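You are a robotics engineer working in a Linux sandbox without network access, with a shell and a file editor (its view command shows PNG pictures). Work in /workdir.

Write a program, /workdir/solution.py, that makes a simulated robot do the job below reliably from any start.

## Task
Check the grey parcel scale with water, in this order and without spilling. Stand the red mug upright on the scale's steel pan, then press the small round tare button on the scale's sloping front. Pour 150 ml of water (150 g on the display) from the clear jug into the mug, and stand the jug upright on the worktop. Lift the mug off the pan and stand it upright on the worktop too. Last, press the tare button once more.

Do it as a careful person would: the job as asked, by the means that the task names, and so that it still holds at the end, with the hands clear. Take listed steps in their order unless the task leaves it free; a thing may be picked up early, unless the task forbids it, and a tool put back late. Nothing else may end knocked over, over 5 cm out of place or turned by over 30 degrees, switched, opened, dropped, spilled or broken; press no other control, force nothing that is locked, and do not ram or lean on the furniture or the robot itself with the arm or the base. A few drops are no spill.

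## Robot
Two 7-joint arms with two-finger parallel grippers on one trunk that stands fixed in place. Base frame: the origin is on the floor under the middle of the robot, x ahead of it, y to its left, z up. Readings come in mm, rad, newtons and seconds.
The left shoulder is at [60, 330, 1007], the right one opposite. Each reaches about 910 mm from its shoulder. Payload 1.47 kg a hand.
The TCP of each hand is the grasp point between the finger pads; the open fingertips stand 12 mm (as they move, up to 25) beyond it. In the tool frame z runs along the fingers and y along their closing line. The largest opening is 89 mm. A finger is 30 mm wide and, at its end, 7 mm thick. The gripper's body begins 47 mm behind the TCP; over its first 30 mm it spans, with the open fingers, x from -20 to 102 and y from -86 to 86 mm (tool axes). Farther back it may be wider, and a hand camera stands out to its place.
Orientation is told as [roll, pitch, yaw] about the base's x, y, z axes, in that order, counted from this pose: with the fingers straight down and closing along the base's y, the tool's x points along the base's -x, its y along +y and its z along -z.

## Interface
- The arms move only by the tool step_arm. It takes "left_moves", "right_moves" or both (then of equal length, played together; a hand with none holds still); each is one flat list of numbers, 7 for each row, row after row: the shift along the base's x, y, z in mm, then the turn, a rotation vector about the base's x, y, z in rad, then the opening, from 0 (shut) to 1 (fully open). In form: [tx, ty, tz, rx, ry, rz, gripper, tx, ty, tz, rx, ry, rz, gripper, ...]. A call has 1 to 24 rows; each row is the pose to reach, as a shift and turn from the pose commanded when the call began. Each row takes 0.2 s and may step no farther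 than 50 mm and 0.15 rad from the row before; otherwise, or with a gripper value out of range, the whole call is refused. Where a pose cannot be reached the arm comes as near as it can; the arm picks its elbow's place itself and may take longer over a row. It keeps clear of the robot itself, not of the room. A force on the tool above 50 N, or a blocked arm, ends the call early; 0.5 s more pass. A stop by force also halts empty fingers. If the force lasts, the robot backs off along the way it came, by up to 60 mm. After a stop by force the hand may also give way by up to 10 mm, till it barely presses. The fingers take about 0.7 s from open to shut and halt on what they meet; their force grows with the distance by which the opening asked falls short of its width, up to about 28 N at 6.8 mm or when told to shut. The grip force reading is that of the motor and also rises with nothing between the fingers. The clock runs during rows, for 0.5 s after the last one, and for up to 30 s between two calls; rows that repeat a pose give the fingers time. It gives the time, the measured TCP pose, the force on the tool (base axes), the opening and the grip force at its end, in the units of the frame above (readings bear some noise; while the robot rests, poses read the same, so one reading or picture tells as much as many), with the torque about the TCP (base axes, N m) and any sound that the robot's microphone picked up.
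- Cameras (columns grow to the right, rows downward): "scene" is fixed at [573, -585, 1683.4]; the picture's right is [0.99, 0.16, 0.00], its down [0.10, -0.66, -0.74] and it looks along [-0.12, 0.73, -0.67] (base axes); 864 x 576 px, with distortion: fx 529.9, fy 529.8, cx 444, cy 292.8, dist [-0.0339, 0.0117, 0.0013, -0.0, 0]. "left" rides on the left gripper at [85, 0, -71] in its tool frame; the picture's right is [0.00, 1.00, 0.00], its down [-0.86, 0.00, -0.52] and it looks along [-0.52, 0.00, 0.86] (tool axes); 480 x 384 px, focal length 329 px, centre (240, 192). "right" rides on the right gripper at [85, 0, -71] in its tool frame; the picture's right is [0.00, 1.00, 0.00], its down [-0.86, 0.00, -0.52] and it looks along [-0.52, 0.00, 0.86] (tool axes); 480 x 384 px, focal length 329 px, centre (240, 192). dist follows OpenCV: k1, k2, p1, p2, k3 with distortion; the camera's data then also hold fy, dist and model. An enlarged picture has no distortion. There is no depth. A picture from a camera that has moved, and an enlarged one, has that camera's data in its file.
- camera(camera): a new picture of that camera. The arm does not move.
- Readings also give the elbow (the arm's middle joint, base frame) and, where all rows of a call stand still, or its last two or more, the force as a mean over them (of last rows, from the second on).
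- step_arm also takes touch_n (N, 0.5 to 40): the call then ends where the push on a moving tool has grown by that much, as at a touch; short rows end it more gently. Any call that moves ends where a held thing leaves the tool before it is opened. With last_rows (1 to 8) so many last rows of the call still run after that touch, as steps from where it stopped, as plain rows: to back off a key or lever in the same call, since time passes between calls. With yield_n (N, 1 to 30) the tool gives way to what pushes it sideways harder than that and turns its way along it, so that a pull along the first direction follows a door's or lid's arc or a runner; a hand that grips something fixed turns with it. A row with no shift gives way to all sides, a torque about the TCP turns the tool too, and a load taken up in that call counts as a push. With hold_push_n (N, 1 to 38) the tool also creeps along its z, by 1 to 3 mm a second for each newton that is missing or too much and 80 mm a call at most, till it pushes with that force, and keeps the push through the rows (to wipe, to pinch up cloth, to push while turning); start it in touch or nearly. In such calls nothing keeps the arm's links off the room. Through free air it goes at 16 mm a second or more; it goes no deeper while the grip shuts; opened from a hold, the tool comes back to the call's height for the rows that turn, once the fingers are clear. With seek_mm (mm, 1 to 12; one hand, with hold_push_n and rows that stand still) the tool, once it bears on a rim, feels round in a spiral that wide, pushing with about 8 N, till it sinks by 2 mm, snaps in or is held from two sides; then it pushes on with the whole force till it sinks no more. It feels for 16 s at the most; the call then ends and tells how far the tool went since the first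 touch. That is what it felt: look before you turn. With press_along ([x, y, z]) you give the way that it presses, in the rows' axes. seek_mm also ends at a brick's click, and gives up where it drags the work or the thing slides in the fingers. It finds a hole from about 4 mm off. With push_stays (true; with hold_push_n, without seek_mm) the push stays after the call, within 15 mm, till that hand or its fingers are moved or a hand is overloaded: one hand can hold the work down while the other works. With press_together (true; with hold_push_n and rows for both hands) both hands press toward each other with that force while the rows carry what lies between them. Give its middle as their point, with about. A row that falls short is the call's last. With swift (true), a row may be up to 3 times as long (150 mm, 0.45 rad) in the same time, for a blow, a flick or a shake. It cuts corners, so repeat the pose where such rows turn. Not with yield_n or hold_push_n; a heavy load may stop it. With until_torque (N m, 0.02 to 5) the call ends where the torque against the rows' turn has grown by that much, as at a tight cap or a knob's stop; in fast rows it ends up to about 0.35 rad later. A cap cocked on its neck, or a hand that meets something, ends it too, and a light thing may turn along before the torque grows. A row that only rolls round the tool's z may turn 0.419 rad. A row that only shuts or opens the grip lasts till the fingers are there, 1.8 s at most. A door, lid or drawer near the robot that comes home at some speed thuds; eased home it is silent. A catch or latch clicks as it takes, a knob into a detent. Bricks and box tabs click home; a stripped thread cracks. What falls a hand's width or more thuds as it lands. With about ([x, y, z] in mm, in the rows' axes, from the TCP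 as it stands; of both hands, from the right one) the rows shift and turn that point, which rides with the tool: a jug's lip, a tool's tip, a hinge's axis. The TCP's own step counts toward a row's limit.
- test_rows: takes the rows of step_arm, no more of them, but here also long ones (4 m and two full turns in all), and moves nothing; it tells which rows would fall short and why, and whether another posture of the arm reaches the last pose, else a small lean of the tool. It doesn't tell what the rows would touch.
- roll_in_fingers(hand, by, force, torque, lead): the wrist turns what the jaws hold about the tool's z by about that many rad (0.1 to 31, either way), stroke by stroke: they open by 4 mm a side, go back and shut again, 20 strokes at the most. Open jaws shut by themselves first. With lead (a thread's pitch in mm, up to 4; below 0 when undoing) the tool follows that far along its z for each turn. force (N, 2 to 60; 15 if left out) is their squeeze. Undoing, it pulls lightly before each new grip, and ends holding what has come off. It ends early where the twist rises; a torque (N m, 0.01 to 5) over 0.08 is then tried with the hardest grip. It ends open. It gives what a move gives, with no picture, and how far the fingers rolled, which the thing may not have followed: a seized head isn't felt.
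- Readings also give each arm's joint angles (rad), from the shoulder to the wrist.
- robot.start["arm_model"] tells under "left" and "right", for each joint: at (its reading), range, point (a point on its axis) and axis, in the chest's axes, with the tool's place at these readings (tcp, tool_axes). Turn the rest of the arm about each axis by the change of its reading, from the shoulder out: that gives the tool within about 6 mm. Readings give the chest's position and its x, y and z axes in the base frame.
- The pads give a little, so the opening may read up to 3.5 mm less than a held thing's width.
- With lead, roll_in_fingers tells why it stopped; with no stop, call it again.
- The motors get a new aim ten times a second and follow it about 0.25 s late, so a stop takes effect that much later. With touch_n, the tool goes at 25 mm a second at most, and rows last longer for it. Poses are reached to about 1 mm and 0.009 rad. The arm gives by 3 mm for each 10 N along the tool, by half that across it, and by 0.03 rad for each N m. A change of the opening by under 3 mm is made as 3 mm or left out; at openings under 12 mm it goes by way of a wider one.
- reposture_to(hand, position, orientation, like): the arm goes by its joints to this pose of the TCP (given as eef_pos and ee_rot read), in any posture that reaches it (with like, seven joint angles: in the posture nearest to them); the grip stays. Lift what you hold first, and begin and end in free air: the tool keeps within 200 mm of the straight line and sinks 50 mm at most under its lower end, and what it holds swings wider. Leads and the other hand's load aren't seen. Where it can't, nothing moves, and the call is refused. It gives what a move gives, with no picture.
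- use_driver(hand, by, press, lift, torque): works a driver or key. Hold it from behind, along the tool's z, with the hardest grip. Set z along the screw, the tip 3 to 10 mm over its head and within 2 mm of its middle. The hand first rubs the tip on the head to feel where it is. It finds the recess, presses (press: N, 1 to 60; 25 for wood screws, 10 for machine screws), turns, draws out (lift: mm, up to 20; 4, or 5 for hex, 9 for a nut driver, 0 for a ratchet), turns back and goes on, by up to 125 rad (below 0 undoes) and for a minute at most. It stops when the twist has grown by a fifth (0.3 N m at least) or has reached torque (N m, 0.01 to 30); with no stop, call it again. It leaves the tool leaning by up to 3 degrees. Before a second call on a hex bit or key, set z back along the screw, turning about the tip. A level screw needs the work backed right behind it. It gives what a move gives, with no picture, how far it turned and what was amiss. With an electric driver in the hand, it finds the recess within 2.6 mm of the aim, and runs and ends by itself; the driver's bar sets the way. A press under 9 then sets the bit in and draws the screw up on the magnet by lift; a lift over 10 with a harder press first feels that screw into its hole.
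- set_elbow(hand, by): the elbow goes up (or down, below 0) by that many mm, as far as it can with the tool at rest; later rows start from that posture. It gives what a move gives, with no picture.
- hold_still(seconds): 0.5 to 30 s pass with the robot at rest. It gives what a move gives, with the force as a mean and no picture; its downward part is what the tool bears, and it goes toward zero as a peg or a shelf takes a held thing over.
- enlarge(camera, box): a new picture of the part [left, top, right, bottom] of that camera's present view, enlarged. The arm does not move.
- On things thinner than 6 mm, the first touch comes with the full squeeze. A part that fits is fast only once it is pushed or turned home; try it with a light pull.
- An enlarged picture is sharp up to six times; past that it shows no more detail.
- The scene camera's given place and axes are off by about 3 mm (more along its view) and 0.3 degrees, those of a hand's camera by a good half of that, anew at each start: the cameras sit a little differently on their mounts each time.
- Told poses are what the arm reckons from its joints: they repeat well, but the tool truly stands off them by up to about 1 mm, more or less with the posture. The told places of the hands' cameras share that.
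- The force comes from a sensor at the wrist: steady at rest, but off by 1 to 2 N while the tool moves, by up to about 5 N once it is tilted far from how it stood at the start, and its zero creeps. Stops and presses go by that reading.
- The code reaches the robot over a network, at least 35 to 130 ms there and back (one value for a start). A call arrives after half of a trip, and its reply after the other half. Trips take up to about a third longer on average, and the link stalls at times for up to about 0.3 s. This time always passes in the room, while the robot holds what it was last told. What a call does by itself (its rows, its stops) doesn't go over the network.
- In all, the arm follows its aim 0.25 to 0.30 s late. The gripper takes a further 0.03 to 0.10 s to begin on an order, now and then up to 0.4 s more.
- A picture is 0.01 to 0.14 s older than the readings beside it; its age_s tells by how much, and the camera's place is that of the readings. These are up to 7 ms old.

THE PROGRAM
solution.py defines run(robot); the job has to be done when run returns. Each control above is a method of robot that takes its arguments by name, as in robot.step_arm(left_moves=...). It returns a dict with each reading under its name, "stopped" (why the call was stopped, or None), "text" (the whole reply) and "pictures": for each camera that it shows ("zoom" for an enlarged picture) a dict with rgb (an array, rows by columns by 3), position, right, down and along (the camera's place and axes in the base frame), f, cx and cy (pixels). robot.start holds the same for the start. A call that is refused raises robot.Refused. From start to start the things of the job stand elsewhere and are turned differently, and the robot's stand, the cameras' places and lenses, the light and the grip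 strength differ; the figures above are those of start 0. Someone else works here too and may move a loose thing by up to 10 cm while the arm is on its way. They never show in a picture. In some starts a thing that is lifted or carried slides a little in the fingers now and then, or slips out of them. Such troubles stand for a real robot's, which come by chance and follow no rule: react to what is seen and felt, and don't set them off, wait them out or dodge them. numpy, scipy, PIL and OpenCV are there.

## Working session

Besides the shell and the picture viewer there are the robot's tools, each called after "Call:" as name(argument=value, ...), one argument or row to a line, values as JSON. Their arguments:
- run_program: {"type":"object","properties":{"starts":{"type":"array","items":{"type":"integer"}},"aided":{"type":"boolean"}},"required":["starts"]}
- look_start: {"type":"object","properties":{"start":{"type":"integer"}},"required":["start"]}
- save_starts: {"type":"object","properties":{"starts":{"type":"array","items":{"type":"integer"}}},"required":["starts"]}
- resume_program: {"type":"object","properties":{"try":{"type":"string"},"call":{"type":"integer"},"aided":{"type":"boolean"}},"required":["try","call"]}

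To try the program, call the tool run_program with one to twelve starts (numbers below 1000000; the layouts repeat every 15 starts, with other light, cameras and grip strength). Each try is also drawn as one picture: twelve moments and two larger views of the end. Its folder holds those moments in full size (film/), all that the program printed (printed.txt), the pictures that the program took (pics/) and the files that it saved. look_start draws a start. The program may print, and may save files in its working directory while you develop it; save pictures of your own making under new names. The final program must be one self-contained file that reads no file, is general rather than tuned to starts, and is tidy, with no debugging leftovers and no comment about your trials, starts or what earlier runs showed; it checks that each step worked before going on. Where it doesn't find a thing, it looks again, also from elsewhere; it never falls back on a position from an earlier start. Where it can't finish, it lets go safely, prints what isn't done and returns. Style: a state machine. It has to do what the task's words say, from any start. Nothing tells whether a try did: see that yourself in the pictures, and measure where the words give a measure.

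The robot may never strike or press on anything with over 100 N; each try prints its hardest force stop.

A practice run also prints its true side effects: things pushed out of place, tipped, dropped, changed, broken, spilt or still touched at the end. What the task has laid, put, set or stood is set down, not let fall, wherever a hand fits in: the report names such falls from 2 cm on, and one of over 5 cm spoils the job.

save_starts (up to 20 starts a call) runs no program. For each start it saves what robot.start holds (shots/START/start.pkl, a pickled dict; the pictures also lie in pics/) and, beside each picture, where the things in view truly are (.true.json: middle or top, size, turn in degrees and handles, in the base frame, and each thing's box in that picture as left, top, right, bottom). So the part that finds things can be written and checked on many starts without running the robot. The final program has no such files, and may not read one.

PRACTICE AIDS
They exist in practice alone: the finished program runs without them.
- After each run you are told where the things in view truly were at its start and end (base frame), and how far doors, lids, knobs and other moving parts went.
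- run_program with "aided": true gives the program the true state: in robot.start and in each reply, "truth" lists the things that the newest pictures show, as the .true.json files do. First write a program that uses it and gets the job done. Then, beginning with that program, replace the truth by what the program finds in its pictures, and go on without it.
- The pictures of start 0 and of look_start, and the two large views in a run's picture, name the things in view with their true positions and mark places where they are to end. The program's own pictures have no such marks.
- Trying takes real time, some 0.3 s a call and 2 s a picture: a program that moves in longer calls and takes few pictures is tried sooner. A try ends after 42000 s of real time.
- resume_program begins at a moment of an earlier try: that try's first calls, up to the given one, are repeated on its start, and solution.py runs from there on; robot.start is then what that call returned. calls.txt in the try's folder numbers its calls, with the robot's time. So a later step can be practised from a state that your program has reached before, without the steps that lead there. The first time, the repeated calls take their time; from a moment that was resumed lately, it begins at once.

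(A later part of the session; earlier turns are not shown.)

```bash
cd /workdir && cat src/c_arm.py src/d_ways.py
```

```text
# ---------------------------------------------------------------- arms and the room around them

FULL_OPENING = 89
CAMERA_MOUNT = facing([-0.5175, 0, 0.8557], Y, [85, 0, -71])
# Balls (x, y, z, radius) that cover the hand in the tool's frame, and the held things in theirs.
HAND_BALLS = np.array([[0, 0, -250, 55], [0, 0, -200, 50], [0, 0, -155, 48], [0, 22, -115, 44], [0, -22, -115, 44],
                       [0, 30, -80, 34], [0, -30, -80, 34], [85, 0, -74, 25], [58, 0, -100, 22], [-45, 0, -125, 30]],
                      float)
MUG_BALLS = np.array([[*p, 20] for h in (19, 77) for p in circle(24, h, 6)] + [[60, 0, 55, 24]], float)
JUG_BALLS = np.array([[*p, 25] for r, h in ((38, 23), (38, 70), (32, 125), (30, 188)) for p in circle(r, h, 8)]
                     + [[-52, 0, 202, 12], [90, 0, 160, 26], [90, 0, 100, 26]], float)


def finger_balls(opening):
    shut = np.array([[0, side * y, z, radius] for side in (1, -1)
                     for y, z, radius in ((2, 2, 16), (6, -22, 18), (22, -52, 22))], float)
    return shut + np.asarray(opening)[..., None, None] / 2 * np.sign(shut) * [0, 1, 0, 0]


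def carry_balls(T, balls):
    centres = apply(T, balls[..., :3])
    return np.concatenate([centres, np.broadcast_to(balls[..., 3:], centres.shape[:-1] + (1,))], -1)


class Arm:
    """Kinematics of one arm; every method works on a batch of postures."""

    def __init__(self, start, hand):
        model = start["arm_model"][hand]
        chest = pose(np.array(start["chest axes"]).T, start["chest position"])
        self.reference = np.array(model["at"])
        self.low, self.high = np.array(model["range"]).T
        self.points = apply(chest, model["point"])
        self.axes = unit(np.array(model["axis"]) @ chest[:3, :3].T)
        self.crosses = np.array([np.cross(np.eye(3), a) for a in self.axes])
        self.tool = chest @ facing(model["tool_axes"][2], np.array(model["tool_axes"][0]), model["tcp"])
        self.shoulder = self.points[0]
        self.mirror = np.sign(self.axes[0, 2])
        self.column = np.array([[*(self.shoulder - depth * Z), 75] for depth in (0, 100, 200)])

    def forward(self, q):
        """Tool poses, joint points and joint axes."""
        angle = (np.atleast_2d(q) - self.reference)[..., None, None]
        turns = np.eye(3) + np.sin(angle) * self.crosses + (1 - np.cos(angle)) * (self.crosses @ self.crosses)
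        n = len(angle)
        points, axes = np.empty((n, 7, 3)), np.empty((n, 7, 3))
        R, p = np.broadcast_to(np.eye(3), (n, 3, 3)), self.shoulder
        for i in range(7):
            p = p + R @ (self.points[i] - self.points[max(i - 1, 0)])
            points[:, i], axes[:, i] = p, R @ self.axes[i]
            R = R @ turns[:, i]
        T = np.tile(np.eye(4), (n, 1, 1))
        T[:, :3, :3], T[:, :3, 3] = R @ self.tool[:3, :3], p + R @ (self.tool[:3, 3] - self.points[6])
        return T, points, axes

    def solve(self, goal, q, rounds):
        """The postures that reach the goal poses with the least change from q, and how far they miss."""
        reach = 300.0
        for k in range(rounds + 1):
            T, points, axes = self.forward(q)
            D = goal[..., :3, :3] @ np.swapaxes(T[:, :3, :3], 1, 2)
            sine = (D[:, [2, 0, 1], [1, 2, 0]] - D[:, [1, 2, 0], [2, 0, 1]]) / 2
            size = np.linalg.norm(sine, axis=1) + 1e-12
            angle = np.arctan2(size, (np.trace(D, axis1=1, axis2=2) - 1) / 2)
            miss = np.hstack([(goal[..., :3, 3] - T[:, :3, 3]) / reach, sine * (angle / size)[:, None]])
            if k == rounds:
                return q, np.linalg.norm(miss, axis=1) * reach
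            Jt = np.concatenate([np.cross(axes, T[:, None, :3, 3] - points) / reach, axes], 2)
            dq = (Jt @ np.linalg.solve(np.swapaxes(Jt, 1, 2) @ Jt + 1e-3 * np.eye(6), miss[..., None]))[..., 0]
            dq *= np.minimum(1, 0.5 / (np.abs(dq).max(1, keepdims=True) + 1e-9))
            q = np.clip(q + dq, self.low, self.high)

    def track(self, poses, q):
        """The postures that the arm takes when it follows the poses from the posture q."""
        postures = [np.atleast_2d(q)]
        for T in poses:
            postures.append(self.solve(T, postures[-1], 5)[0])
        return np.vstack(postures[1:])

    def seeds(self, goal, n, rng):
        """Postures with the elbow up, turned roughly toward the goal."""
        _, points, _ = self.forward(np.array([0, 0, 0, 1.5, 0, 1.5, 0]) * np.ones((1, 7)))
        swing = wrap(bearing(goal[:3, 3] - self.shoulder) - bearing(points[0, 4] - self.shoulder))
        middle = np.array([np.radians(swing) * self.mirror, 0, 0, 1.6, 0, 1.2, 0])
        spread = np.array([1.0, 0.7, 0.9, 0.7, 1.8, 1.2, 2.6])
        return np.clip(middle + spread * rng.uniform(-1, 1, (n, 7)), self.low, self.high)

    def leeway(self, q):
        """How far (rad) the postures are from a joint's end, or from a stretched elbow."""
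        _, points, _ = self.forward(q)
        upper, lower = unit(points[:, 3] - points[:, 1]), unit(points[:, 4] - points[:, 3])
        bend = np.arccos(np.clip((upper * lower).sum(1), -1, 1))
        return np.minimum(np.minimum(q - self.low, self.high - q).min(1), bend - 0.25)

    def balls(self, q):
        """Tool poses, and balls that cover the links from the upper arm to the hand's body."""
        T, points, axes = self.forward(q)
        shoulder, top, elbow, wrist = points[:, 1], points[:, 2], points[:, 3], points[:, 4]
        heel = wrist - axes[:, 4] * ((wrist - elbow) * axes[:, 4]).sum(1, keepdims=True)
        side2, side4, side6 = (self.mirror * axes[:, i] for i in (1, 3, 5))
        links = [(shoulder + 0.35 * (top - shoulder) + 30 * side2, 72), (shoulder + 0.7 * (top - shoulder), 58),
                 (elbow + 35 * side4, 66), (elbow - 55 * side4, 66)]
        links += [(heel + k * (wrist - heel) + a * side4 + b * side6, r) for k, a, b, r in (
            (0.1, -25, 0, 62), (0.3, 0, 0, 52), (0.5, 0, 0, 50), (0.68, 0, -35, 50), (0.85, 0, -58, 48),
            (1, 0, -58, 52), (1, 0, 10, 56))]
        links = np.stack([np.column_stack([c, np.full(len(c), r)]) for c, r in links], 1)
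        return T, np.concatenate([links, carry_balls(T, HAND_BALLS)], 1)


def box_gap(p, low, high):
    d = np.maximum(np.asarray(low) - p, p - np.asarray(high))
    return np.linalg.norm(np.maximum(d, 0), axis=-1) + np.minimum(d.max(-1), 0)


def thing_gap(name, p):
    """Distance of points, given in its own frame, from the mug or the jug."""
    low_radius, top_radius, height, handle_low, handle_high = {
        "mug": (40, 40, 95, (30, -8, 22), (78, 8, 88)),
        "jug": (64, 52, 211, (-64, -13, 50), (112, 13, 195))}[name]
    radius = low_radius + (top_radius - low_radius) * np.clip(p[..., 2] / height, 0, 1)
    d = np.stack([np.hypot(p[..., 0], p[..., 1]) - radius, np.abs(p[..., 2] - height / 2) - height / 2], -1)
    body = np.linalg.norm(np.maximum(d, 0), axis=-1) + np.minimum(d.max(-1), 0)
    return np.minimum(body, box_gap(p, handle_low, handle_high))


def ball_gap(a, b):
    """The least gap between each set of balls in a (n, k, 4) and the balls b (m, 4) or (n, m, 4)."""
    square = ((a[..., :3] ** 2).sum(-1)[..., None] + (b[..., :3] ** 2).sum(-1)[..., None, :]
              - 2 * a[..., :3] @ np.swapaxes(b[..., :3], -1, -2))
    return (np.sqrt(np.maximum(square, 0)) - a[..., 3, None] - b[..., None, :, 3]).min((-1, -2))


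class Room:
    """What an arm has to keep clear of: the scale, the worktop, the wall, loose things and the other arm.

    While the scale has not been found, all that lies ahead of the robot and under the height worktop counts as taken.
    """

    FAR = 3000
    # Boxes in the scale's frame. Whatever stands beside the scale is given room up to the pan's height.
    BOXES = {"display": ((-92, 120, 212), (92, 170, 320)), "post": ((-20, 125, -110), (20, 170, 220)),
             "wall": ((-FAR, 165, -FAR), (FAR, FAR, FAR)), "beside": ((165, -160, -FAR), (FAR, FAR, 10)),
             "doorway": ((-FAR, 20, -FAR), (-380, FAR, FAR))}

    def __init__(self, scale, worktop, things, robot_balls):
        self.scale, self.worktop, self.things, self.robot_balls = scale, worktop, dict(things), robot_balls

    def gap(self, balls, skip=(), near=()):
        """The least gap of each set of balls (n, k, 4). The things named in near may be approached closely."""
        p = balls[..., :3]
        gaps = {"pole": np.hypot(p[..., 0] + 50, p[..., 1]) - 50}
        if self.scale is None:
            gaps["unseen"] = box_gap(p, (250, -self.FAR, -self.FAR), (self.FAR, self.FAR, self.worktop))
        else:
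            s = apply(inv(self.scale), p)
            gaps["worktop"] = p[..., 2] - self.worktop
            gaps["scale"] = np.maximum(box_gap(s, (-162, -203, -120), (162, 165, 0)), (s - BUTTON) @ SLOPE)
            gaps.update({name: box_gap(s, *box) for name, box in self.BOXES.items()})
        gaps.update({name: thing_gap(name, apply(inv(T), p)) for name, T in self.things.items()})
        least = np.min([g + 25 * (name in near) for name, g in gaps.items() if name not in skip], 0)
        return np.minimum((least - balls[..., 3]).min(-1), ball_gap(balls, self.robot_balls))

    def arm_gap(self, arm, q, opening, load=None, touches=()):
        """The least gap of an arm in the postures q, with its fingers and its load (name, pose in the tool)."""
        T, body = arm.balls(q)
        carried = (load[0],) if load else ()
        own_root = np.concatenate([np.broadcast_to(arm.column, (len(T), 3, 4)), body[:, :4]], 1)
        tips = carry_balls(T, finger_balls(opening))
        gaps = [self.gap(body, skip=carried, near=touches),
                ball_gap(np.concatenate([body[:, 10:], tips], 1), own_root) + 40]
        if load:
            held = T @ load[1]
            balls = carry_balls(held, MUG_BALLS if load[0] == "mug" else JUG_BALLS)
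            tips = np.concatenate([tips, balls], 1)
            gaps.append(ball_gap(balls, np.concatenate([own_root, body[:, 4:11]], 1)))
        gaps.append(self.gap(tips, skip=(*carried, *touches)))
        return np.min(gaps, 0)


# ---------------------------------------------------------------- planning

LEAST_GAP = 12
LEAST_LEEWAY = 0.12


class Leg:
    """A stretch of tool poses, what the hand carries on it and what it means to touch."""

    def __init__(self, poses, load=None, touches=(), opening=FULL_OPENING):
        self.poses, self.load, self.touches, self.opening = poses, load, touches, opening


class Way:
    """One way of doing a step: named legs, a cost, and whatever the step wants to remember about it."""

    def __init__(self, legs, cost=0.0, **facts):
        self.legs, self.cost = legs, cost
        self.hand, self.posture, self.opening = None, None, FULL_OPENING
        self.__dict__.update(facts)


def entry_postures(arm, room, ways, now, rng):
    """For each way, a few different postures that reach its first pose."""
    groups = {}
    for i, way in enumerate(ways):
        groups.setdefault(next(iter(way.legs.values())).poses[0].round(3).tobytes(), []).append(i)
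    first = [next(iter(ways[members[0]].legs.values())) for members in groups.values()]
    tries = int(np.clip(2400 // len(first), 10, 60))
    seeds = np.vstack([np.vstack([now, arm.seeds(leg.poses[0], tries - 1, rng)]) for leg in first])
    q, miss = arm.solve(np.repeat([leg.poses[0] for leg in first], tries, 0), seeds, 22)
    leeway = arm.leeway(q)
    elbow = arm.forward(q)[1][:, 3, 2] - arm.shoulder[2]
    good = (miss < 1) & (leeway > LEAST_LEEWAY) & (elbow > 60)
    good &= room.arm_gap(arm, q, np.repeat([leg.opening for leg in first], tries), touches=first[0].touches) > LEAST_GAP
    merit = np.minimum(leeway, 0.7) + elbow / 500
    owners, postures = [], []
    for g, members in enumerate(groups.values()):
        kept = []
        for k in sorted(np.flatnonzero(good[g * tries:(g + 1) * tries]) + g * tries, key=lambda k: -merit[k]):
            if len(kept) < 8 and all(np.abs(q[k] - q[j]).max() > 0.45 for j in kept):
                kept.append(k)
        for i, k in itertools.product(members, kept):
            owners.append(i)
            postures.append(q[k])
    return np.array(owners, int), np.reshape(postures, (-1, 7))


def rank_ways(arm, hand, room, ways, now, stay=False, caution=1.0):
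    """The ways that the arm can follow, best first. With stay, they begin in the posture now."""
    if stay:
        owners, entry = np.arange(len(ways)), np.tile(now, (len(ways), 1))
    elif ways:
        owners, entry = entry_postures(arm, room, ways, now, np.random.default_rng(0))
    if not ways or not len(owners):
        return []
    q = entry
    gap, leeway = np.full(len(q), 60.0), np.full(len(q), 0.6)
    for name, like in ways[0].legs.items():
        poses = np.array([way.legs[name].poses for way in ways])
        loads = like.load and np.array([way.legs[name].load[1] for way in ways])
        openings = np.array([way.legs[name].opening for way in ways])
        for k in range(poses.shape[1]):
            q, miss = arm.solve(poses[owners, k], q, 4)
            load = like.load and (like.load[0], loads[owners])
            gap = np.minimum(gap, room.arm_gap(arm, q, openings[owners], load, like.touches))
            leeway = np.minimum(leeway, arm.leeway(q))
            alive = (miss < 2) & (gap > caution * LEAST_GAP) & (leeway > caution * LEAST_LEEWAY)
            owners, entry, q, gap, leeway = (a[alive] for a in (owners, entry, q, gap, leeway))
            if not len(owners):
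                return []
    cost = np.array([way.cost for way in ways])[owners] + 0.08 * np.abs(entry - now).sum(1)
    cost += 3 * (1 - gap / 60) ** 2 + 4 * (1 - leeway / 0.6) ** 2
    ranked = {}
    for k in np.argsort(cost):
        if owners[k] not in ranked:
            facts = {**ways[owners[k]].__dict__, "cost": cost[k], "hand": hand, "posture": entry[k],
                     "plain_cost": ways[owners[k]].cost}
            ranked[owners[k]] = Way(**facts)
    return list(ranked.values())


def joint_route(arm, room, start, goal, opening):
    """Postures that lead from start to goal through free air, joined by straight lines in joint space."""
    def free(a, b):
        a, b = np.broadcast_arrays(np.atleast_2d(a), np.atleast_2d(b))
        k = np.linspace(0, 1, int(np.abs(b - a).max() / 0.09) + 3)[:, None, None]
        q = a + k * (b - a)
        gap = room.arm_gap(arm, q.reshape(-1, 7), opening).reshape(len(k), -1)
        moved_off = 40 * np.abs(b - a).max(1) * np.minimum(k[..., 0], 1 - k[..., 0])
        return (gap >= np.minimum(30, np.minimum(gap[0], gap[-1]) - 3 + moved_off)).all(0)

    if free(start, goal)[0]:
        return [goal]
    rng = np.random.default_rng(0)
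    from_start, to_goal = [], []
    for spread in (0.3, 0.5, 0.7, 1.0, 1.3):
        q = start + rng.uniform(0, 1, (240, 1)) * (goal - start) + rng.normal(0, spread, (240, 7))
        q = np.clip(q, arm.low + 0.15, arm.high - 0.15)
        q = q[(room.arm_gap(arm, q, opening) > 45) & (arm.leeway(q) > 0.1)]
        q = q[np.argsort(np.linalg.norm(q - start, axis=1) + np.linalg.norm(q - goal, axis=1))][:60]
        if not len(q):
            continue
        first, second = free(start, q), free(q, goal)
        if (first & second).any():
            return [q[first & second][0], goal]
        from_start += list(q[first][:6])
        to_goal += list(q[second][:6])
        for a in from_start if to_goal else ():
            joined = free(a, np.array(to_goal))
            if joined.any():
                return [a, to_goal[np.argmax(joined)], goal]
    return None


# ---------------------------------------------------------------- the ways of doing each step

HANDLE_OPENING, LOOSE_OPENING, RIM_OPENING = 44, 38, 36
STAND_OFF = 100
FINGERTIP = 25                      # how far the shut fingertips stand beyond the TCP
POUR_BEGIN, POUR_END = 52, 92       # tilts (degrees) between which the spout has to be over the mug


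def back_off(T, distance):
    return T @ shift(0, 0, -distance)


def raised(T, height):
    return shift(0, 0, height) @ T


def mug_grasps(mug, outward):
    """Tool poses in the mug's frame, with their costs: across the body, or on the rim where that can't be done."""
    for (pitch, camera), swing in itertools.product(((15, 1), (30, 1), (45, 1), (60, 1), (72, 1), (84, 1), (75, -1)),
                                                    range(-90, 91, 15)):
        heading = wrap(outward + swing - heading_of(mug))
        tool = turn(Y, pitch) @ facing(X, camera * Z, (-3, 0, 0))
        cost = abs(swing) / 200 + abs(pitch - 55) / 60
        # The mug's handle has to be beyond the fingers, or under a steep hand.
        if abs(heading) < 55 or (abs(heading) > 125 and pitch >= 45):
            yield turn(Z, heading) @ shift(0, 0, MUG_HEIGHT - 20) @ tool, heading, FULL_OPENING, cost
        for side in (1, -1):
            if pitch >= 60 and abs(wrap(heading + 90 * side)) > 55:
                on_rim = shift(0, side * (MUG_RADIUS - 2), MUG_HEIGHT - 10)
                yield turn(Z, heading) @ on_rim @ tool, heading, RIM_OPENING, cost + 1.5


def mug_taking(arm, room):
    """Ways to get hold of the mug."""
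    mug = room.things["mug"]
    ways = []
    for grasp, heading, opening, cost in mug_grasps(mug, bearing(mug[:3, 3] - arm.shoulder)):
        take, entry = mug @ grasp, back_off(mug @ grasp, STAND_OFF)
        ways.append(Way({"enter": Leg([entry], opening=opening), "reach": Leg(line(entry, take, 3), None, ("mug",), opening)},
                        cost, take=take, held=inv(grasp), heading=heading, opening=opening))
    return ways


def mug_carrying(arm, room, taken, spots):
    """The ways that go on from a hold on the mug and stand it on a spot (foot's place, its ground, cost)."""
    take, held, opening = taken.take, taken.held, taken.opening
    load, grip = ("mug", held), opening - 12
    mug = take @ held
    origin = "scale" if mug[2, 3] > room.worktop + PAN_HEIGHT / 2 else "worktop"
    ways = []
    for (spot, ground, cost), swing in itertools.product(spots, (-45, -22, 0, 22, 45)):
        put = standing(spot, bearing(spot - arm.shoulder) + swing - taken.heading) @ inv(held)
        up, over = raised(take, 38), raised(put, 38)
        low, high = (up, over) if up[2, 3] < over[2, 3] else (over, up)
        across = np.cross(Z, unit(high[:3, 3] - low[:3, 3] + 1e-3 * X))
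        straight = line(low, high, 4)[0]
        for part, bow, clearance in ((0, 0, 38), (0.25, 0, 30), (0.25, 55, 30), (0.25, -55, 30), (0, 0, 135)):
            via = shift(bow * across) @ (straight if part else low)
            via = raised(via, room.worktop + PAN_HEIGHT + clearance - (via @ held)[2, 3])
            legs = {"lift": Leg(line(take, up, 1), load, (origin,), grip),
                    "carry": Leg(line(up, via, 6) + line(via, over, 6), load, (), grip),
                    "lower": Leg(line(over, put, 1), load, (ground,), grip),
                    "leave": Leg(line(put, back_off(put, STAND_OFF), 2), None, ("mug",), opening)}
            ways.append(Way({**taken.legs, **legs}, taken.plain_cost + cost + abs(swing) / 200 + clearance / 150 + part,
                            take=take, put=put, held=held, heading=taken.heading, opening=opening, ground=ground))
    return ways


def jug_grasp(side, pitch):
    """The tool's pose in the jug's frame: from one side, one finger through the handle's loop, camera up."""
    return facing([0, side * np.cos(np.radians(pitch)), -np.sin(np.radians(pitch))], Z, HANDLE_BAR)


def tilted_jug(heading, tilt):
    return turn(Z, heading) @ turn(Y, -tilt)


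def lowest(jug):
    balls = carry_balls(jug, JUG_BALLS)
    return (balls[:, 2] - balls[:, 3]).min()


def pouring_jug(mug, heading, tilt, spare=0):
    """The jug's pose with its lip just over the mug, a little short of the middle, and its foot clear of the pan."""
    jug = tilted_jug(heading, tilt)
    lip = apply(mug, MUG_HEIGHT * Z) + apply(turn(Z, heading), [9, 0, 22 + spare])
    jug = shift(lip - apply(jug, LIP)) @ jug
    return raised(jug, max(0, mug[2, 3] + 25 + spare - lowest(jug)))


def jug_carry(a, b, turn_by, n):
    """Poses of the jug from a to b; its heading changes by turn_by and its handle goes straight."""
    heading, tilt, last_tilt = heading_of(a), lean_of(a), lean_of(b)
    first, last = apply(a, HANDLE_BAR), apply(b, HANDLE_BAR)
    poses = []
    for k in np.arange(1, n + 1) / n:
        jug = tilted_jug(heading + k * turn_by, tilt + k * (last_tilt - tilt))
        poses.append(shift(first + k * (last - first) - apply(jug, HANDLE_BAR)) @ jug)
    return poses


def carried_jug(foot, heading, level, tilt=20):
    """The jug over the place of its foot, tilted so that it wrenches less at the fingers."""
    jug = shift(foot) @ tilted_jug(heading, tilt)
    jug = shift((apply(standing(foot, heading), 110 * Z) - apply(jug, 110 * Z)) * [1, 1, 0]) @ jug
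    return raised(jug, level - lowest(jug))


def hand_swing(arm, jug, side):
    """By how many degrees the hand on the jug's handle points away from the arm's own direction."""
    return wrap(heading_of(jug) + 90 * side - bearing(apply(jug, HANDLE_BAR) - arm.shoulder))


def jug_taking(jug, grasp, up):
    take = jug @ grasp
    return {"enter": Leg([back_off(take, STAND_OFF)], opening=HANDLE_OPENING),
            "reach": Leg(line(back_off(take, STAND_OFF), take, 3), None, ("jug",), HANDLE_OPENING),
            "lift": Leg([T @ grasp for T in jug_carry(jug, up, 0, 5)], ("jug", inv(grasp)), ("worktop",), 18)}


def pour_legs(arm, up, mug, grasp, side, heading):
    """From the lifted jug to the end of the pour."""
    load = ("jug", inv(grasp))
    ready = pouring_jug(mug, heading, 35, spare=25)
    turn_by = wrap(heading - heading_of(up))
    if abs(hand_swing(arm, up, side) + turn_by) > 200:
        turn_by -= 360 * np.sign(turn_by)
    tilting = [pouring_jug(mug, heading, tilt, spare=20 * (tilt < POUR_BEGIN))
               for tilt in np.linspace(43, POUR_END, 7)]
    return {"carry": Leg([T @ grasp for T in jug_carry(up, ready, turn_by, 14)], load, opening=18),
            "pour": Leg([T @ grasp for T in tilting], load, ("mug", "scale"), 18)}


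def pour_ways(arm, room):
    """Ways to take the jug by its handle and to pour into the mug."""
    jug, mug = room.things["jug"], room.things["mug"]
    outward = bearing(mug[:3, 3] - arm.shoulder)
    ways = []
    for side, pitch, clearance in itertools.product((1, -1), (4, 14, 23, 32), (50, 140)):
        grasp = jug_grasp(side, pitch)
        up = carried_jug(jug[:3, 3], heading_of(jug), room.worktop + PAN_HEIGHT + clearance)
        taking = jug_taking(jug, grasp, up)
        for swing in range(-75, 76, 15):
            heading = outward + swing - 90 * side
            ways.append(Way({**taking, **pour_legs(arm, up, mug, grasp, side, heading)},
                            clearance / 200 + abs(pitch - 12) / 12, take=jug @ grasp, held=inv(grasp),
                            heading=heading, opening=HANDLE_OPENING))
    return ways


def press_ways(scale):
    """Ways to press the tare button with the shut fingertips, square to it or with their leading edge."""
    button, normal = apply(scale, BUTTON), scale[:3, :3] @ SLOPE
    ways = []
    for lean, toward, spin in itertools.product((0, 14, 26, 36), range(0, 360, 45), range(0, 360, 30)):
        if lean == 0 and toward:
            continue
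        tip = facing(-normal, scale[:3, 1], button) @ turn(Z, toward) @ turn(Y, lean) @ turn(Z, spin - toward)
        edge = np.tanh(-8 * normal @ tip[:3, :2]) * [12, 4.5]
        press = tip @ shift(*-edge, -FINGERTIP)
        poised = shift(15 * normal) @ press
        entry = back_off(poised, 80)
        legs = {"enter": Leg([entry], opening=0), "press": Leg([*line(entry, poised, 2), press], None, ("scale",), 0)}
        ways.append(Way(legs, lean / 10, press=press, opening=0))
    return ways


def look_ways(room, points, toward, distances, skip=(), cone=50):
    """Poses from which a hand's camera sees the points, from about the direction toward."""
    points = np.atleast_2d(points)
    middle = (points.min(0) + points.max(0)) / 2
    ways = []
    for azimuth, elevation, distance in itertools.product(range(0, 360, 18), (8, 22, 36, 50, 64, 78), distances):
        direction = apply(turn(Z, azimuth) @ turn(Y, -elevation), X)
        off = np.degrees(np.arccos(np.clip(direction @ unit(toward), -1, 1)))
        if off > cone:
            continue
        eye = middle + distance * direction
        rays = (eye + np.linspace(0.05, 0.86, 18)[:, None, None] * (points - eye)).reshape(1, -1, 3)
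        sight = room.gap(np.concatenate([rays, np.zeros((1, rays.shape[1], 1))], -1), skip)[0]
        if sight < 8:
            continue
        for roll in (0, 180):
            # Aiming a little low in the picture keeps the points clear of the fingers.
            camera = facing(-direction, np.cross(Z, -direction), eye) @ turn(Z, roll) @ turn(X, -7)
            seen = apply(inv(camera), points)
            u, v = (seen[:, :2] / seen[:, 2:]).T
            if np.abs(u).max() < 0.64 and v.min() > -0.52 and np.all(v < np.where(np.abs(u) < 0.26, 0.5, 0.13)):
                cost = (off / 35) ** 2 + distance / 350 + max(0, 1 - sight / 35)
                ways.append(Way({"enter": Leg([camera @ inv(CAMERA_MOUNT)])}, cost))
    return ways


def rest_ways(arm):
    """Poses beside the robot, out of the other arm's way."""
    out = np.sign(arm.shoulder[1])
    return [Way({"enter": Leg([shift(arm.shoulder + [x, out * y, 290]) @ turn(Z, out * yaw) @ pose(FINGERS_DOWN)])},
                abs(x - 200) / 100 + abs(y - 120) / 100)
            for x, y, yaw in itertools.product((120, 200, 280), (0, 120, 220), (0, 90, 180))]
```

```bash
cd /workdir && cat src/e_rig.py src/f_view.py
```

```text
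# ---------------------------------------------------------------- the robot

class Rig:
    """The robot's controls in terms of poses; it keeps the last readings and the poses last commanded."""

    def __init__(self, robot):
        self.robot, self.reading = robot, robot.start
        self.arms = {hand: Arm(robot.start, hand) for hand in HANDS}
        self.aim = {hand: self.tool(hand) for hand in HANDS}
        self.opening = {hand: FULL_OPENING for hand in HANDS}

    def read(self, hand, name):
        return np.array(self.reading[f"{hand}_{name}"], float)

    def tool(self, hand):
        R = Rotation.from_euler("xyz", self.read(hand, "ee_rot")).as_matrix()
        return pose(R @ FINGERS_DOWN, self.read(hand, "eef_pos"))

    def joints(self, hand):
        return self.read(hand, "joint angles")

    def width(self, hand):
        return float(self.read(hand, "gripper_width"))

    def balls(self, hand):
        T, body = self.arms[hand].balls(self.joints(hand))
        return np.vstack([self.arms[hand].column, body[0], carry_balls(T[0], finger_balls(self.width(hand)))])

    def wait(self, seconds):
        self.reading = self.robot.hold_still(seconds=seconds)

    def borne(self, hand):
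        """The downward force on the resting tool."""
        self.wait(0.5)
        return -self.read(hand, "contact_force")[2]

    def step(self, hand, poses, **options):
        """One call with a row for each pose. Tells why the arm stopped early, if it did."""
        rows = [[*np.concatenate(step_between(self.aim[hand], T)), self.opening[hand] / FULL_OPENING] for T in poses]
        try:
            self.reading = self.robot.step_arm(**{f"{hand}_moves": np.ravel(rows).tolist()}, **options)
        except self.robot.Refused as refusal:
            raise Trouble(f"a move of the {hand} arm was refused: {refusal}") from refusal
        stopped = self.reading["stopped"] or ("out of reach" if "out of reach" in self.reading["text"] else None)
        self.aim[hand] = self.tool(hand) if stopped else poses[-1]
        return stopped

    def follow(self, hand, poses, mm=35.0, degrees=6.0, **options):
        """Goes through the poses at up to mm and degrees a row, starting and ending softly."""
        if not len(poses):
            return None
        poses = [self.aim[hand], *poses]
        steps = [step_between(a, b) for a, b in zip(poses, poses[1:])]
        lengths = [max(np.linalg.norm(d) / mm, np.degrees(np.linalg.norm(w)) / degrees, 1e-6) for d, w in steps]
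        marks = np.concatenate([[0], np.cumsum(lengths)])

        def at(mark):
            i = min(np.searchsorted(marks, mark, side="right"), len(steps)) - 1
            (d, w), k = steps[i], (mark - marks[i]) / lengths[i]
            return pose(rotation(k * w) @ poses[i][:3, :3], poses[i][:3, 3] + k * d)

        ends = np.linspace(0, marks[-1], int(marks[-1] / 21) + 2)
        for begin, end in zip(ends, ends[1:]):
            n = int(end - begin) + 3 if end - begin > 1 else 1
            pace = np.cumsum(np.minimum(np.minimum(np.arange(n), np.arange(n)[::-1]) + 1, 3) ** 0.6)
            stopped = self.step(hand, [at(begin + (end - begin) * k) for k in pace / pace[-1]], **options)
            if stopped:
                return stopped
        return None

    def move(self, hand, poses, **options):
        """Like follow, where nothing should stop the arm."""
        stopped = self.follow(hand, poses, **options)
        if stopped:
            raise Trouble(f"the {hand} arm stopped: {stopped}")

    def grip(self, hand, opening):
        if opening != self.opening[hand]:
            self.opening[hand] = opening
            self.step(hand, [self.aim[hand]])

    def go_to_posture(self, hand, room, goal, will_do):
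        """Takes an empty hand through free air to the posture goal, or to one near it of which will_do holds.

        Rows of poses leave the elbow to the robot, so they are used as far as they keep the arm near to its route.
        """
        arm, opening = self.arms[hand], self.width(hand)
        route = joint_route(arm, room, self.joints(hand), goal, opening)
        if route is None:
            raise NoWay(f"no free way for the {hand} arm")
        corners = [self.joints(hand), *route]
        ends = [q for a, b in zip(corners, corners[1:]) for q in np.linspace(a, b, int(np.abs(b - a).max() / 0.9) + 2)[1:]]
        for k, end in enumerate(ends):
            rest = [self.joints(hand), *ends[k:]]
            wanted = np.vstack([np.linspace(a, b, 11)[1:] for a, b in zip(rest, rest[1:])])
            poses, balls = arm.balls(wanted)
            reached = arm.track(poses, rest[0])
            reached_poses, reached_balls = arm.balls(reached)
            gap = room.arm_gap(arm, reached, opening)
            safe = ((gap > np.minimum(25, room.arm_gap(arm, wanted, opening) - 5)) & (arm.leeway(reached) > 0.03)
                    & (np.abs(reached_poses - poses).max((1, 2)) < 1))
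            if safe.all() and will_do(reached[-1]):
                self.move(hand, list(poses), mm=45, degrees=7.5)
                return
            on_route = safe[:10].all() and np.abs(reached_balls - balls)[:10].max() < 20 and k < len(ends) - 1
            if on_route or not self.reposture(hand, end):
                if not safe[:10].all():
                    raise NoWay(f"the {hand} arm can't change its posture")
                self.move(hand, list(poses[:10]), mm=45, degrees=7.5)

    def reposture(self, hand, q):
        """Moves by the joints, for the changes that rows of poses don't bring about. Tells whether the robot did."""
        T = self.arms[hand].forward(q)[0][0]
        angles = Rotation.from_matrix(T[:3, :3] @ FINGERS_DOWN).as_euler("xyz")
        try:
            self.reading = self.robot.reposture_to(hand=hand, position=T[:3, 3].tolist(), orientation=angles.tolist(),
                                                   like=q.tolist())
        except self.robot.Refused:
            return False
        self.aim[hand] = self.tool(hand) if self.reading["stopped"] else T
        if self.reading["stopped"]:
            raise Trouble(f"the {hand} arm stopped: {self.reading['stopped']}")
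        return True


# ---------------------------------------------------------------- pictures

class View:
    """A picture, its camera's place and lens, and the balls of the robot that may stand in its way."""

    def __init__(self, picture, camera=None, blinds=np.zeros((0, 4))):
        self.camera, self.rgb, self.blinds = camera, picture["rgb"], blinds
        self.place = pose(np.column_stack([picture["right"], picture["down"], picture["along"]]), picture["position"])
        self.focal = np.array([picture["f"], picture.get("fy", picture["f"])])
        self.centre = np.array([picture["cx"], picture["cy"]])
        self.distortion = picture.get("dist")
        self.size = np.array(self.rgb.shape[1::-1])
        self.layers = {}

    @property
    def eye(self):
        return self.place[:3, 3]

    def project(self, points):
        """Pixels of points in the base frame; what lies behind the camera lands far outside the picture."""
        p = (points - self.eye) @ self.place[:3, :3]
        xy = np.where(p[..., 2:] > 20, np.clip(p[..., :2] / np.maximum(p[..., 2:], 20), -2, 2), -2)
        if self.distortion is not None:
            k1, k2, p1, p2, k3 = self.distortion
            r2 = (xy ** 2).sum(-1, keepdims=True)
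            xy = xy * (1 + r2 * (k1 + r2 * (k2 + r2 * k3)) + 2 * (xy @ [p2, p1])[..., None]) + r2 * [p2, p1]
        return xy * self.focal + self.centre

    def ray(self, pixel):
        xy = (np.asarray(pixel, float) - self.centre) / self.focal
        if self.distortion is not None:
            xy = cv2.undistortPoints(xy.reshape(1, 1, 2), np.eye(3), np.asarray(self.distortion)).ravel()
        return unit(self.place[:3, :3] @ [*xy, 1])

    def pixels_per_mm(self, point):
        return self.focal[0] / max((point - self.eye) @ self.place[:3, 2], 20)

    def contains(self, pixels, margin=0):
        return np.all((pixels > margin) & (pixels < self.size - margin), -1)

    def sees(self, points, spare=0):
        """Which of the points lie in the picture, with no part of the robot before them."""
        rays, centres = points - self.eye, self.blinds[:, :3] - self.eye
        along = np.clip(rays @ centres.T / (rays ** 2).sum(1, keepdims=True), 0, 1)
        passing = np.linalg.norm(along[..., None] * rays[:, None] - centres, axis=-1)
        return self.contains(self.project(points), 3) & np.all(passing > self.blinds[:, 3] + spare, 1)

    def layer(self, kind, blur=0):
        """The picture's redness (0 to 1), green channel, or the logarithm of that or of its brightness, blurred."""
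        blur = blur and 1.4 ** round(np.log(blur) / np.log(1.4))
        if (kind, blur) not in self.layers:
            r, g, b = np.moveaxis(self.rgb.astype(np.float32), -1, 0)
            if blur:
                layer = cv2.GaussianBlur(self.layer(kind), (0, 0), blur)
            elif kind == "brightness":
                layer = np.log((r + g + b) / 3 + 25)
            elif kind == "redness":
                layer = np.clip(((r - np.maximum(g, b)) / (r + 12) - 0.42) / 0.16, 0, 1)
            else:
                layer = g if kind == "green" else np.log(g + 20)
            self.layers[kind, blur] = layer
        return self.layers[kind, blur]

    def sample(self, kind, pixels, blur=0):
        grid = (pixels - 0.5).astype(np.float32).reshape(-1, pixels.shape[-2], 2)
        values = cv2.remap(self.layer(kind, blur), grid, None, cv2.INTER_LINEAR, borderMode=cv2.BORDER_REPLICATE)
        return values.reshape(pixels.shape[:-1])

    def flatten(self, kind, origin, across, down, half_size, step):
        """A layer as it would look from square in front of the plane through origin."""
        u, v = (np.arange(-half, half + step / 2, step) for half in half_size)
        return self.sample(kind, self.project(origin + u[None, :, None] * across + v[:, None, None] * down))
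```

```bash
cd /workdir && cat src/g_display.py src/h_fit.py src/i_jug.py src/k_eyes.py
```

```text
# ---------------------------------------------------------------- reading the display

GLYPH_NAMES = "0123456789g"
GLYPH_ART = (
    "  +###+  |  .###   |  +###+  |  ++##+  |    +##+ | ####### |  .###+. |.+#++#++.| .+###+. |  +##+.  | .+##+++.",
    " +#####+ | +####   | ####### | +###### |   .###+ |.####### | +###### |+#######+| ###+### | ######+ | ###+###+",
    " ##. .## |+#+###   |.##. .##.|.##. .##.|   +###+ |.##      | ##+ .#+.|   ...##.|.##. .##.|.##. +## |.##.  ##+",
    ".##   ##.|.. +##   |...   ##.|...   ##.|  .#++#+ |.##      |.##      |     +#+ |.##   ##.|+##   ##.|.##   +#+",
    "+##   ##+|   +##   |     .##.|     +## | .## +#+ |.##+##+. |+#+.+++  |    .##  | ##+ +## |+##   ##+|+##   +#+",
    "+##   ##+|   +##   |    .##+ |   +###. | +#. +#+ |.#######.|+######+ |    ##.  | .#####. |.##. .##+|.##   ##+",
    "+##   ##+|   +##   |   +##+  |   +###+ |.#+  ##+ |.++. .##+|+##. .##.|   .##   | ##++### | +######+|.##. .##+",
    "+##   ##+|   +##   |  +##+   |     .##+|##...##+.|      +#+|+##   ##+|   ##+   |+##   ##+|  +++.+#+| +######+",
    ".##   ##.|   +##   | +##.    |.+.   ##+|#########| ..   +#+|.##   ##+|  .##.   |+#+   +#+|      ##.|  .++.+#+",
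    " ##. .## |   +##   |.##+     |+##. .##+|+++++###+|+##. .##+| ##+ .##.|  +##    |+##   ##+|.+#. +## | .+.  ##.",
    " +#####+ |+#######+|+#######+| #######.|     +#+ |.####### | +###### |  +#+    |.###+###.| ######+ | +##++## ",
    "  +###.  |+#######+|+#######+|  +###+. |     +#+ | .+###+  |  .+##+  |  +#+    | .+###+. | .+###.  |  +###+  ",
)
GLYPHS = np.array([[" .+#".index(c) for row in GLYPH_ART for c in row.split("|")[k]] for k in range(len(GLYPH_NAMES))])
GLYPHS = unit(GLYPHS - GLYPHS.mean(1, keepdims=True))


def glyphs_in(lit, step):
    """The signs in a mask of lit pixels (step mm each), as (sign, middle's column, middle's row) in mm."""
    found = []
    for x, y, width, height, area in cv2.connectedComponentsWithStats(lit.astype(np.uint8))[2][1:]:
        if 2 < height * step < 7 and 4 < width * step < 19 and area > 0.7 * width * height:
            found.append(("-", (x + width / 2) * step, (y + height / 2) * step))
        if not 14 < height * step < 28 or width > 3.3 * height:
            continue
        joined = max(1, round(width / height / 0.77))
        for middle in x + width * (np.arange(joined) + 0.5) / joined:
            cell = cv2.getRectSubPix(lit.astype(np.float32), (round(0.75 * height), int(height)),
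                                     (middle - 0.5, y + height / 2 - 0.5))
            cell = cv2.resize(cell, (9, 12), interpolation=cv2.INTER_AREA).ravel()
            likeness = GLYPHS @ unit(cell - cell.mean() + 1e-6)
            second, best = np.sort(likeness)[-2:]
            sure = best > 0.72 and best - second > 0.03
            found.append((GLYPH_NAMES[likeness.argmax()] if sure else "?", middle * step, (y + height / 2) * step))
    return found


def read_display(view, scale):
    """The grams on the display, or None."""
    step = 0.4
    face = view.flatten("green", apply(scale, WINDOW), scale[:3, 0], -scale[:3, 2], (85, 36), step)
    for threshold in (175, 205, 145, 230, 115):
        signs = glyphs_in(face > threshold, step)
        for _, column, row in (sign for sign in signs if sign[0] == "g"):
            before = sorted((u, sign) for sign, u, v in signs if -85 < u - column < -10 and -11 < v - row < 4)
            text = "".join(sign for _, sign in before)
            spacing = np.diff([u for u, _ in before] + [column])
            if re.fullmatch(r"0|-?[1-9]\d*", text) and spacing[-1] < 31 and np.all(spacing[:-1] < 22):
                return int(text)
    return None


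# ---------------------------------------------------------------- fitting models to pictures

# What a picture shows across a curve: the layer, and how well its values left of, on and right of the curve agree.
SIGNS = {
    "edge": ("brightness", lambda left, on, right: np.tanh(np.abs(left - right) / 0.16)),
    "dark line": ("brightness", lambda left, on, right: np.tanh(np.maximum(np.minimum(left, right) - on, -0.02) / 0.1)),
    "dark at left": ("brightness", lambda left, on, right: np.tanh((right - left) / 0.25)),
    "white at left": ("log green", lambda left, on, right: np.tanh((left - right) / 0.3)),
    "red at left": ("redness", lambda left, on, right: left - right),
    "red": ("redness", lambda left, on, right: 2 * on - 1),
}
FREE = np.inf
Curve = collections.namedtuple("Curve", "points sign weight", defaults=(1.0,))
Fit = collections.namedtuple("Fit", "pose score share")


def stroke(a, b, n):
    return np.linspace(a, b, n + 2)[1:-1]


def agreement(views, model, mean, candidates, reach, hide=True):
    """How well (up to 1) the pictures show the model at each of the candidate poses, and what share of it they see.

    model(eye) gives the curves for an eye in the thing's frame. They are chosen for the pose mean, and felt for
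    reach mm to either side. With hide, what the robot covers there doesn't count.
    """
    total, seen, whole = 0.0, 0.0, 0.0
    for view in views:
        for points, sign, weight in model(apply(inv(mean), view.eye)):
            layer, measure = SIGNS[sign]
            placed = apply(mean, points)
            weights = weight * (view.sees(placed, spare=-5) if hide else np.ones(len(points)))
            along = np.gradient(view.project(placed), axis=0)
            width = max(reach * view.pixels_per_mm(placed.mean(0)), 1.3)
            left = width * unit(along[:, ::-1] * [1, -1] + 1e-9)
            pixels = view.project(apply(candidates, points))
            values = measure(*(view.sample(layer, pixels + k * left, width / 2.5) for k in (1, 0, -1)))
            total = total + (values * view.contains(pixels, 2)) @ weights
            seen, whole = seen + weights.sum(), whole + np.sum(weight * np.ones(len(points)))
    return total / max(seen, 0.2 * whole), seen / whole


def variants(start, frame, offsets):
    """The pose start, shifted (mm) along and turned (degrees) about the axes of frame by each row of offsets."""
    moves = np.tile(np.eye(4), (len(offsets), 1, 1))
    moves[:, :3, :3], moves[:, :3, 3] = Rotation.from_rotvec(offsets[:, 3:], degrees=True).as_matrix(), offsets[:, :3]
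    return frame @ moves @ inv(frame) @ start


def scatter(views, model, start, frame, extent, count, reach, keep, mark):
    """The best of many offsets within the extent, such that the thing's point mark lies in different places."""
    offsets = np.random.default_rng(0).uniform(-1, 1, (count, 6)) * extent
    candidates = variants(start, frame, offsets)
    scores, marks = agreement(views, model, start, candidates, reach, hide=False)[0], apply(candidates, mark)
    kept = []
    for _ in range(keep):
        kept.append(scores.argmax())
        scores[np.linalg.norm(marks - marks[kept[-1]], axis=1) < 3 * reach] = -FREE
    return offsets[kept]


def settle(views, model, start, frame, spread, reaches, slack=FREE, offset=np.zeros(6)):
    """The pose near start that agrees best, by a cross-entropy search. slack tells how far it may be expected to lie."""
    rng, shape = np.random.default_rng(0), np.diag(np.square(spread, dtype=float))
    for reach in reaches:
        offsets = np.vstack([offset, rng.multivariate_normal(offset, shape, 120)])
        candidates = variants(start, frame, offsets)
        scores = agreement(views, model, candidates[0], candidates, reach)[0] - 0.01 * ((offsets / slack) ** 2).sum(1)
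        best = offsets[np.argsort(-scores)[:14]]
        offset, shape = best.mean(0), 0.7 * np.cov(best.T) + 0.3 * shape
    found = variants(start, frame, offset[None])
    score, share = agreement(views, model, found[0], found, reaches[-1])
    return Fit(found[0], score[0], share)


def narrowing(first, last, rounds):
    return np.geomspace(first, last, rounds)


def best_fit(fits, least_score, least_share=0.3):
    fits = [fit for fit in fits if fit.score >= least_score and fit.share >= least_share]
    return max(fits, key=lambda fit: fit.score * min(fit.share + 0.4, 1), default=None)


# ---------------------------------------------------------------- finding the jug

SPOUT_ANGLES = np.concatenate([np.arange(-180, -36, 9.0), np.arange(-36, 36, 4.0), np.arange(36, 180, 9.0)])
JUG_RIM = np.array([apply(turn(Z, a), [-JUG_RADIUS - 12.6 * np.exp(-(a / 20) ** 2), 0, JUG_HEIGHT]) for a in SPOUT_ANGLES])
SPOUT = JUG_RIM[np.abs(SPOUT_ANGLES) < 30]
MOUTH = np.array([0, 0, JUG_HEIGHT])


def jug_ring(eye):
    return [Curve(circle(JUG_RADIUS, JUG_HEIGHT, 28), "dark line")]


def jug_rim(eye):
    return [Curve(JUG_RIM, "dark line")]


def jug_spout(eye):
    return [Curve(SPOUT, "dark line")]


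def find_jug(view, guess, reach=130):
    """The pose of the jug, standing within about reach mm of the guess, by the dark line of its rim; or None."""
    fits, views = [], [view]
    for offset in scatter(views, jug_ring, guess, guess, [reach, reach, 0, 0, 0, 0], reach ** 2 // 3, 5, 4, MOUTH):
        ring = settle(views, jug_ring, guess, guess, [2, 2, 2, 0, 0, 0], narrowing(5, 3, 3), [FREE, FREE, 5, 1, 1, 1], offset)
        turned = variants(ring.pose, ring.pose, np.outer(np.arange(0, 360, 4), [0, 0, 0, 0, 0, 1]))
        jug = max(turned, key=lambda T: agreement(views, jug_spout, T, T[None], 3.5, hide=False)[0][0])
        jug = raised(jug, guess[2, 3] - jug[2, 3])
        fits.append(settle(views, jug_rim, jug, jug, [2, 2, 3, 0, 0, 3], narrowing(4, 2.5, 7), [FREE, FREE, 5, 1, 1, FREE]))
    return best_fit(fits, 0)
# ---------------------------------------------------------------- the cameras

class Eyes:
    """Chooses cameras and takes their pictures. The scene camera's place is corrected by what a hand's camera saw."""

    def __init__(self, rig):
        self.rig = rig
        self.scene_error = np.zeros(3)

    def wrap_picture(self, camera, picture):
        balls = [self.rig.balls(hand) for hand in HANDS if hand != camera]
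        if camera in HANDS:
            balls.append(carry_balls(self.rig.tool(camera), finger_balls(self.rig.width(camera))))
        view = View(picture, camera, np.vstack(balls))
        if camera == "scene":
            view.place = shift(-self.scene_error) @ view.place
        return view

    def outlook(self, camera):
        """What a camera would have in view just now; no picture is taken."""
        view = self.wrap_picture(camera, self.rig.robot.start["pictures"][camera])
        if camera in HANDS:
            view.place = self.rig.tool(camera) @ CAMERA_MOUNT
        return view

    def picture(self, camera, middle=None, radius=0):
        """A new picture, enlarged on the ball round middle."""
        view = self.outlook(camera)
        part = 1 if middle is None else max(2 * radius * view.pixels_per_mm(middle) / view.size[1], 1 / 6)
        if part > 0.8:
            return self.wrap_picture(camera, self.rig.robot.camera(camera=camera)["pictures"][camera])
        size = np.ceil(view.size * part)
        corner = np.clip(np.round(view.project(middle) - size / 2), 0, view.size - size)
        reply = self.rig.robot.enlarge(camera=camera, box=[int(v) for v in (*corner, *(corner + size))])
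        return self.wrap_picture(camera, reply["pictures"]["zoom"])

    def pictures(self, points, radius, least=0.4, cameras=CAMERAS):
        """Pictures from the cameras that see enough of the points, best first, each taken only when asked for."""
        middle = points.mean(0)
        shares = {camera: self.outlook(camera).sees(points, spare=-8).mean() for camera in cameras}
        near = {camera: min(self.outlook(camera).pixels_per_mm(middle), 1.0) for camera in cameras}
        for camera in sorted(cameras, key=lambda c: -shares[c] ** 2 * near[c]):
            if shares[camera] >= least:
                yield self.picture(camera, middle, radius)

    def grams(self, camera, scale):
        return read_display(self.picture(camera, apply(scale, WINDOW), 65), scale)
```

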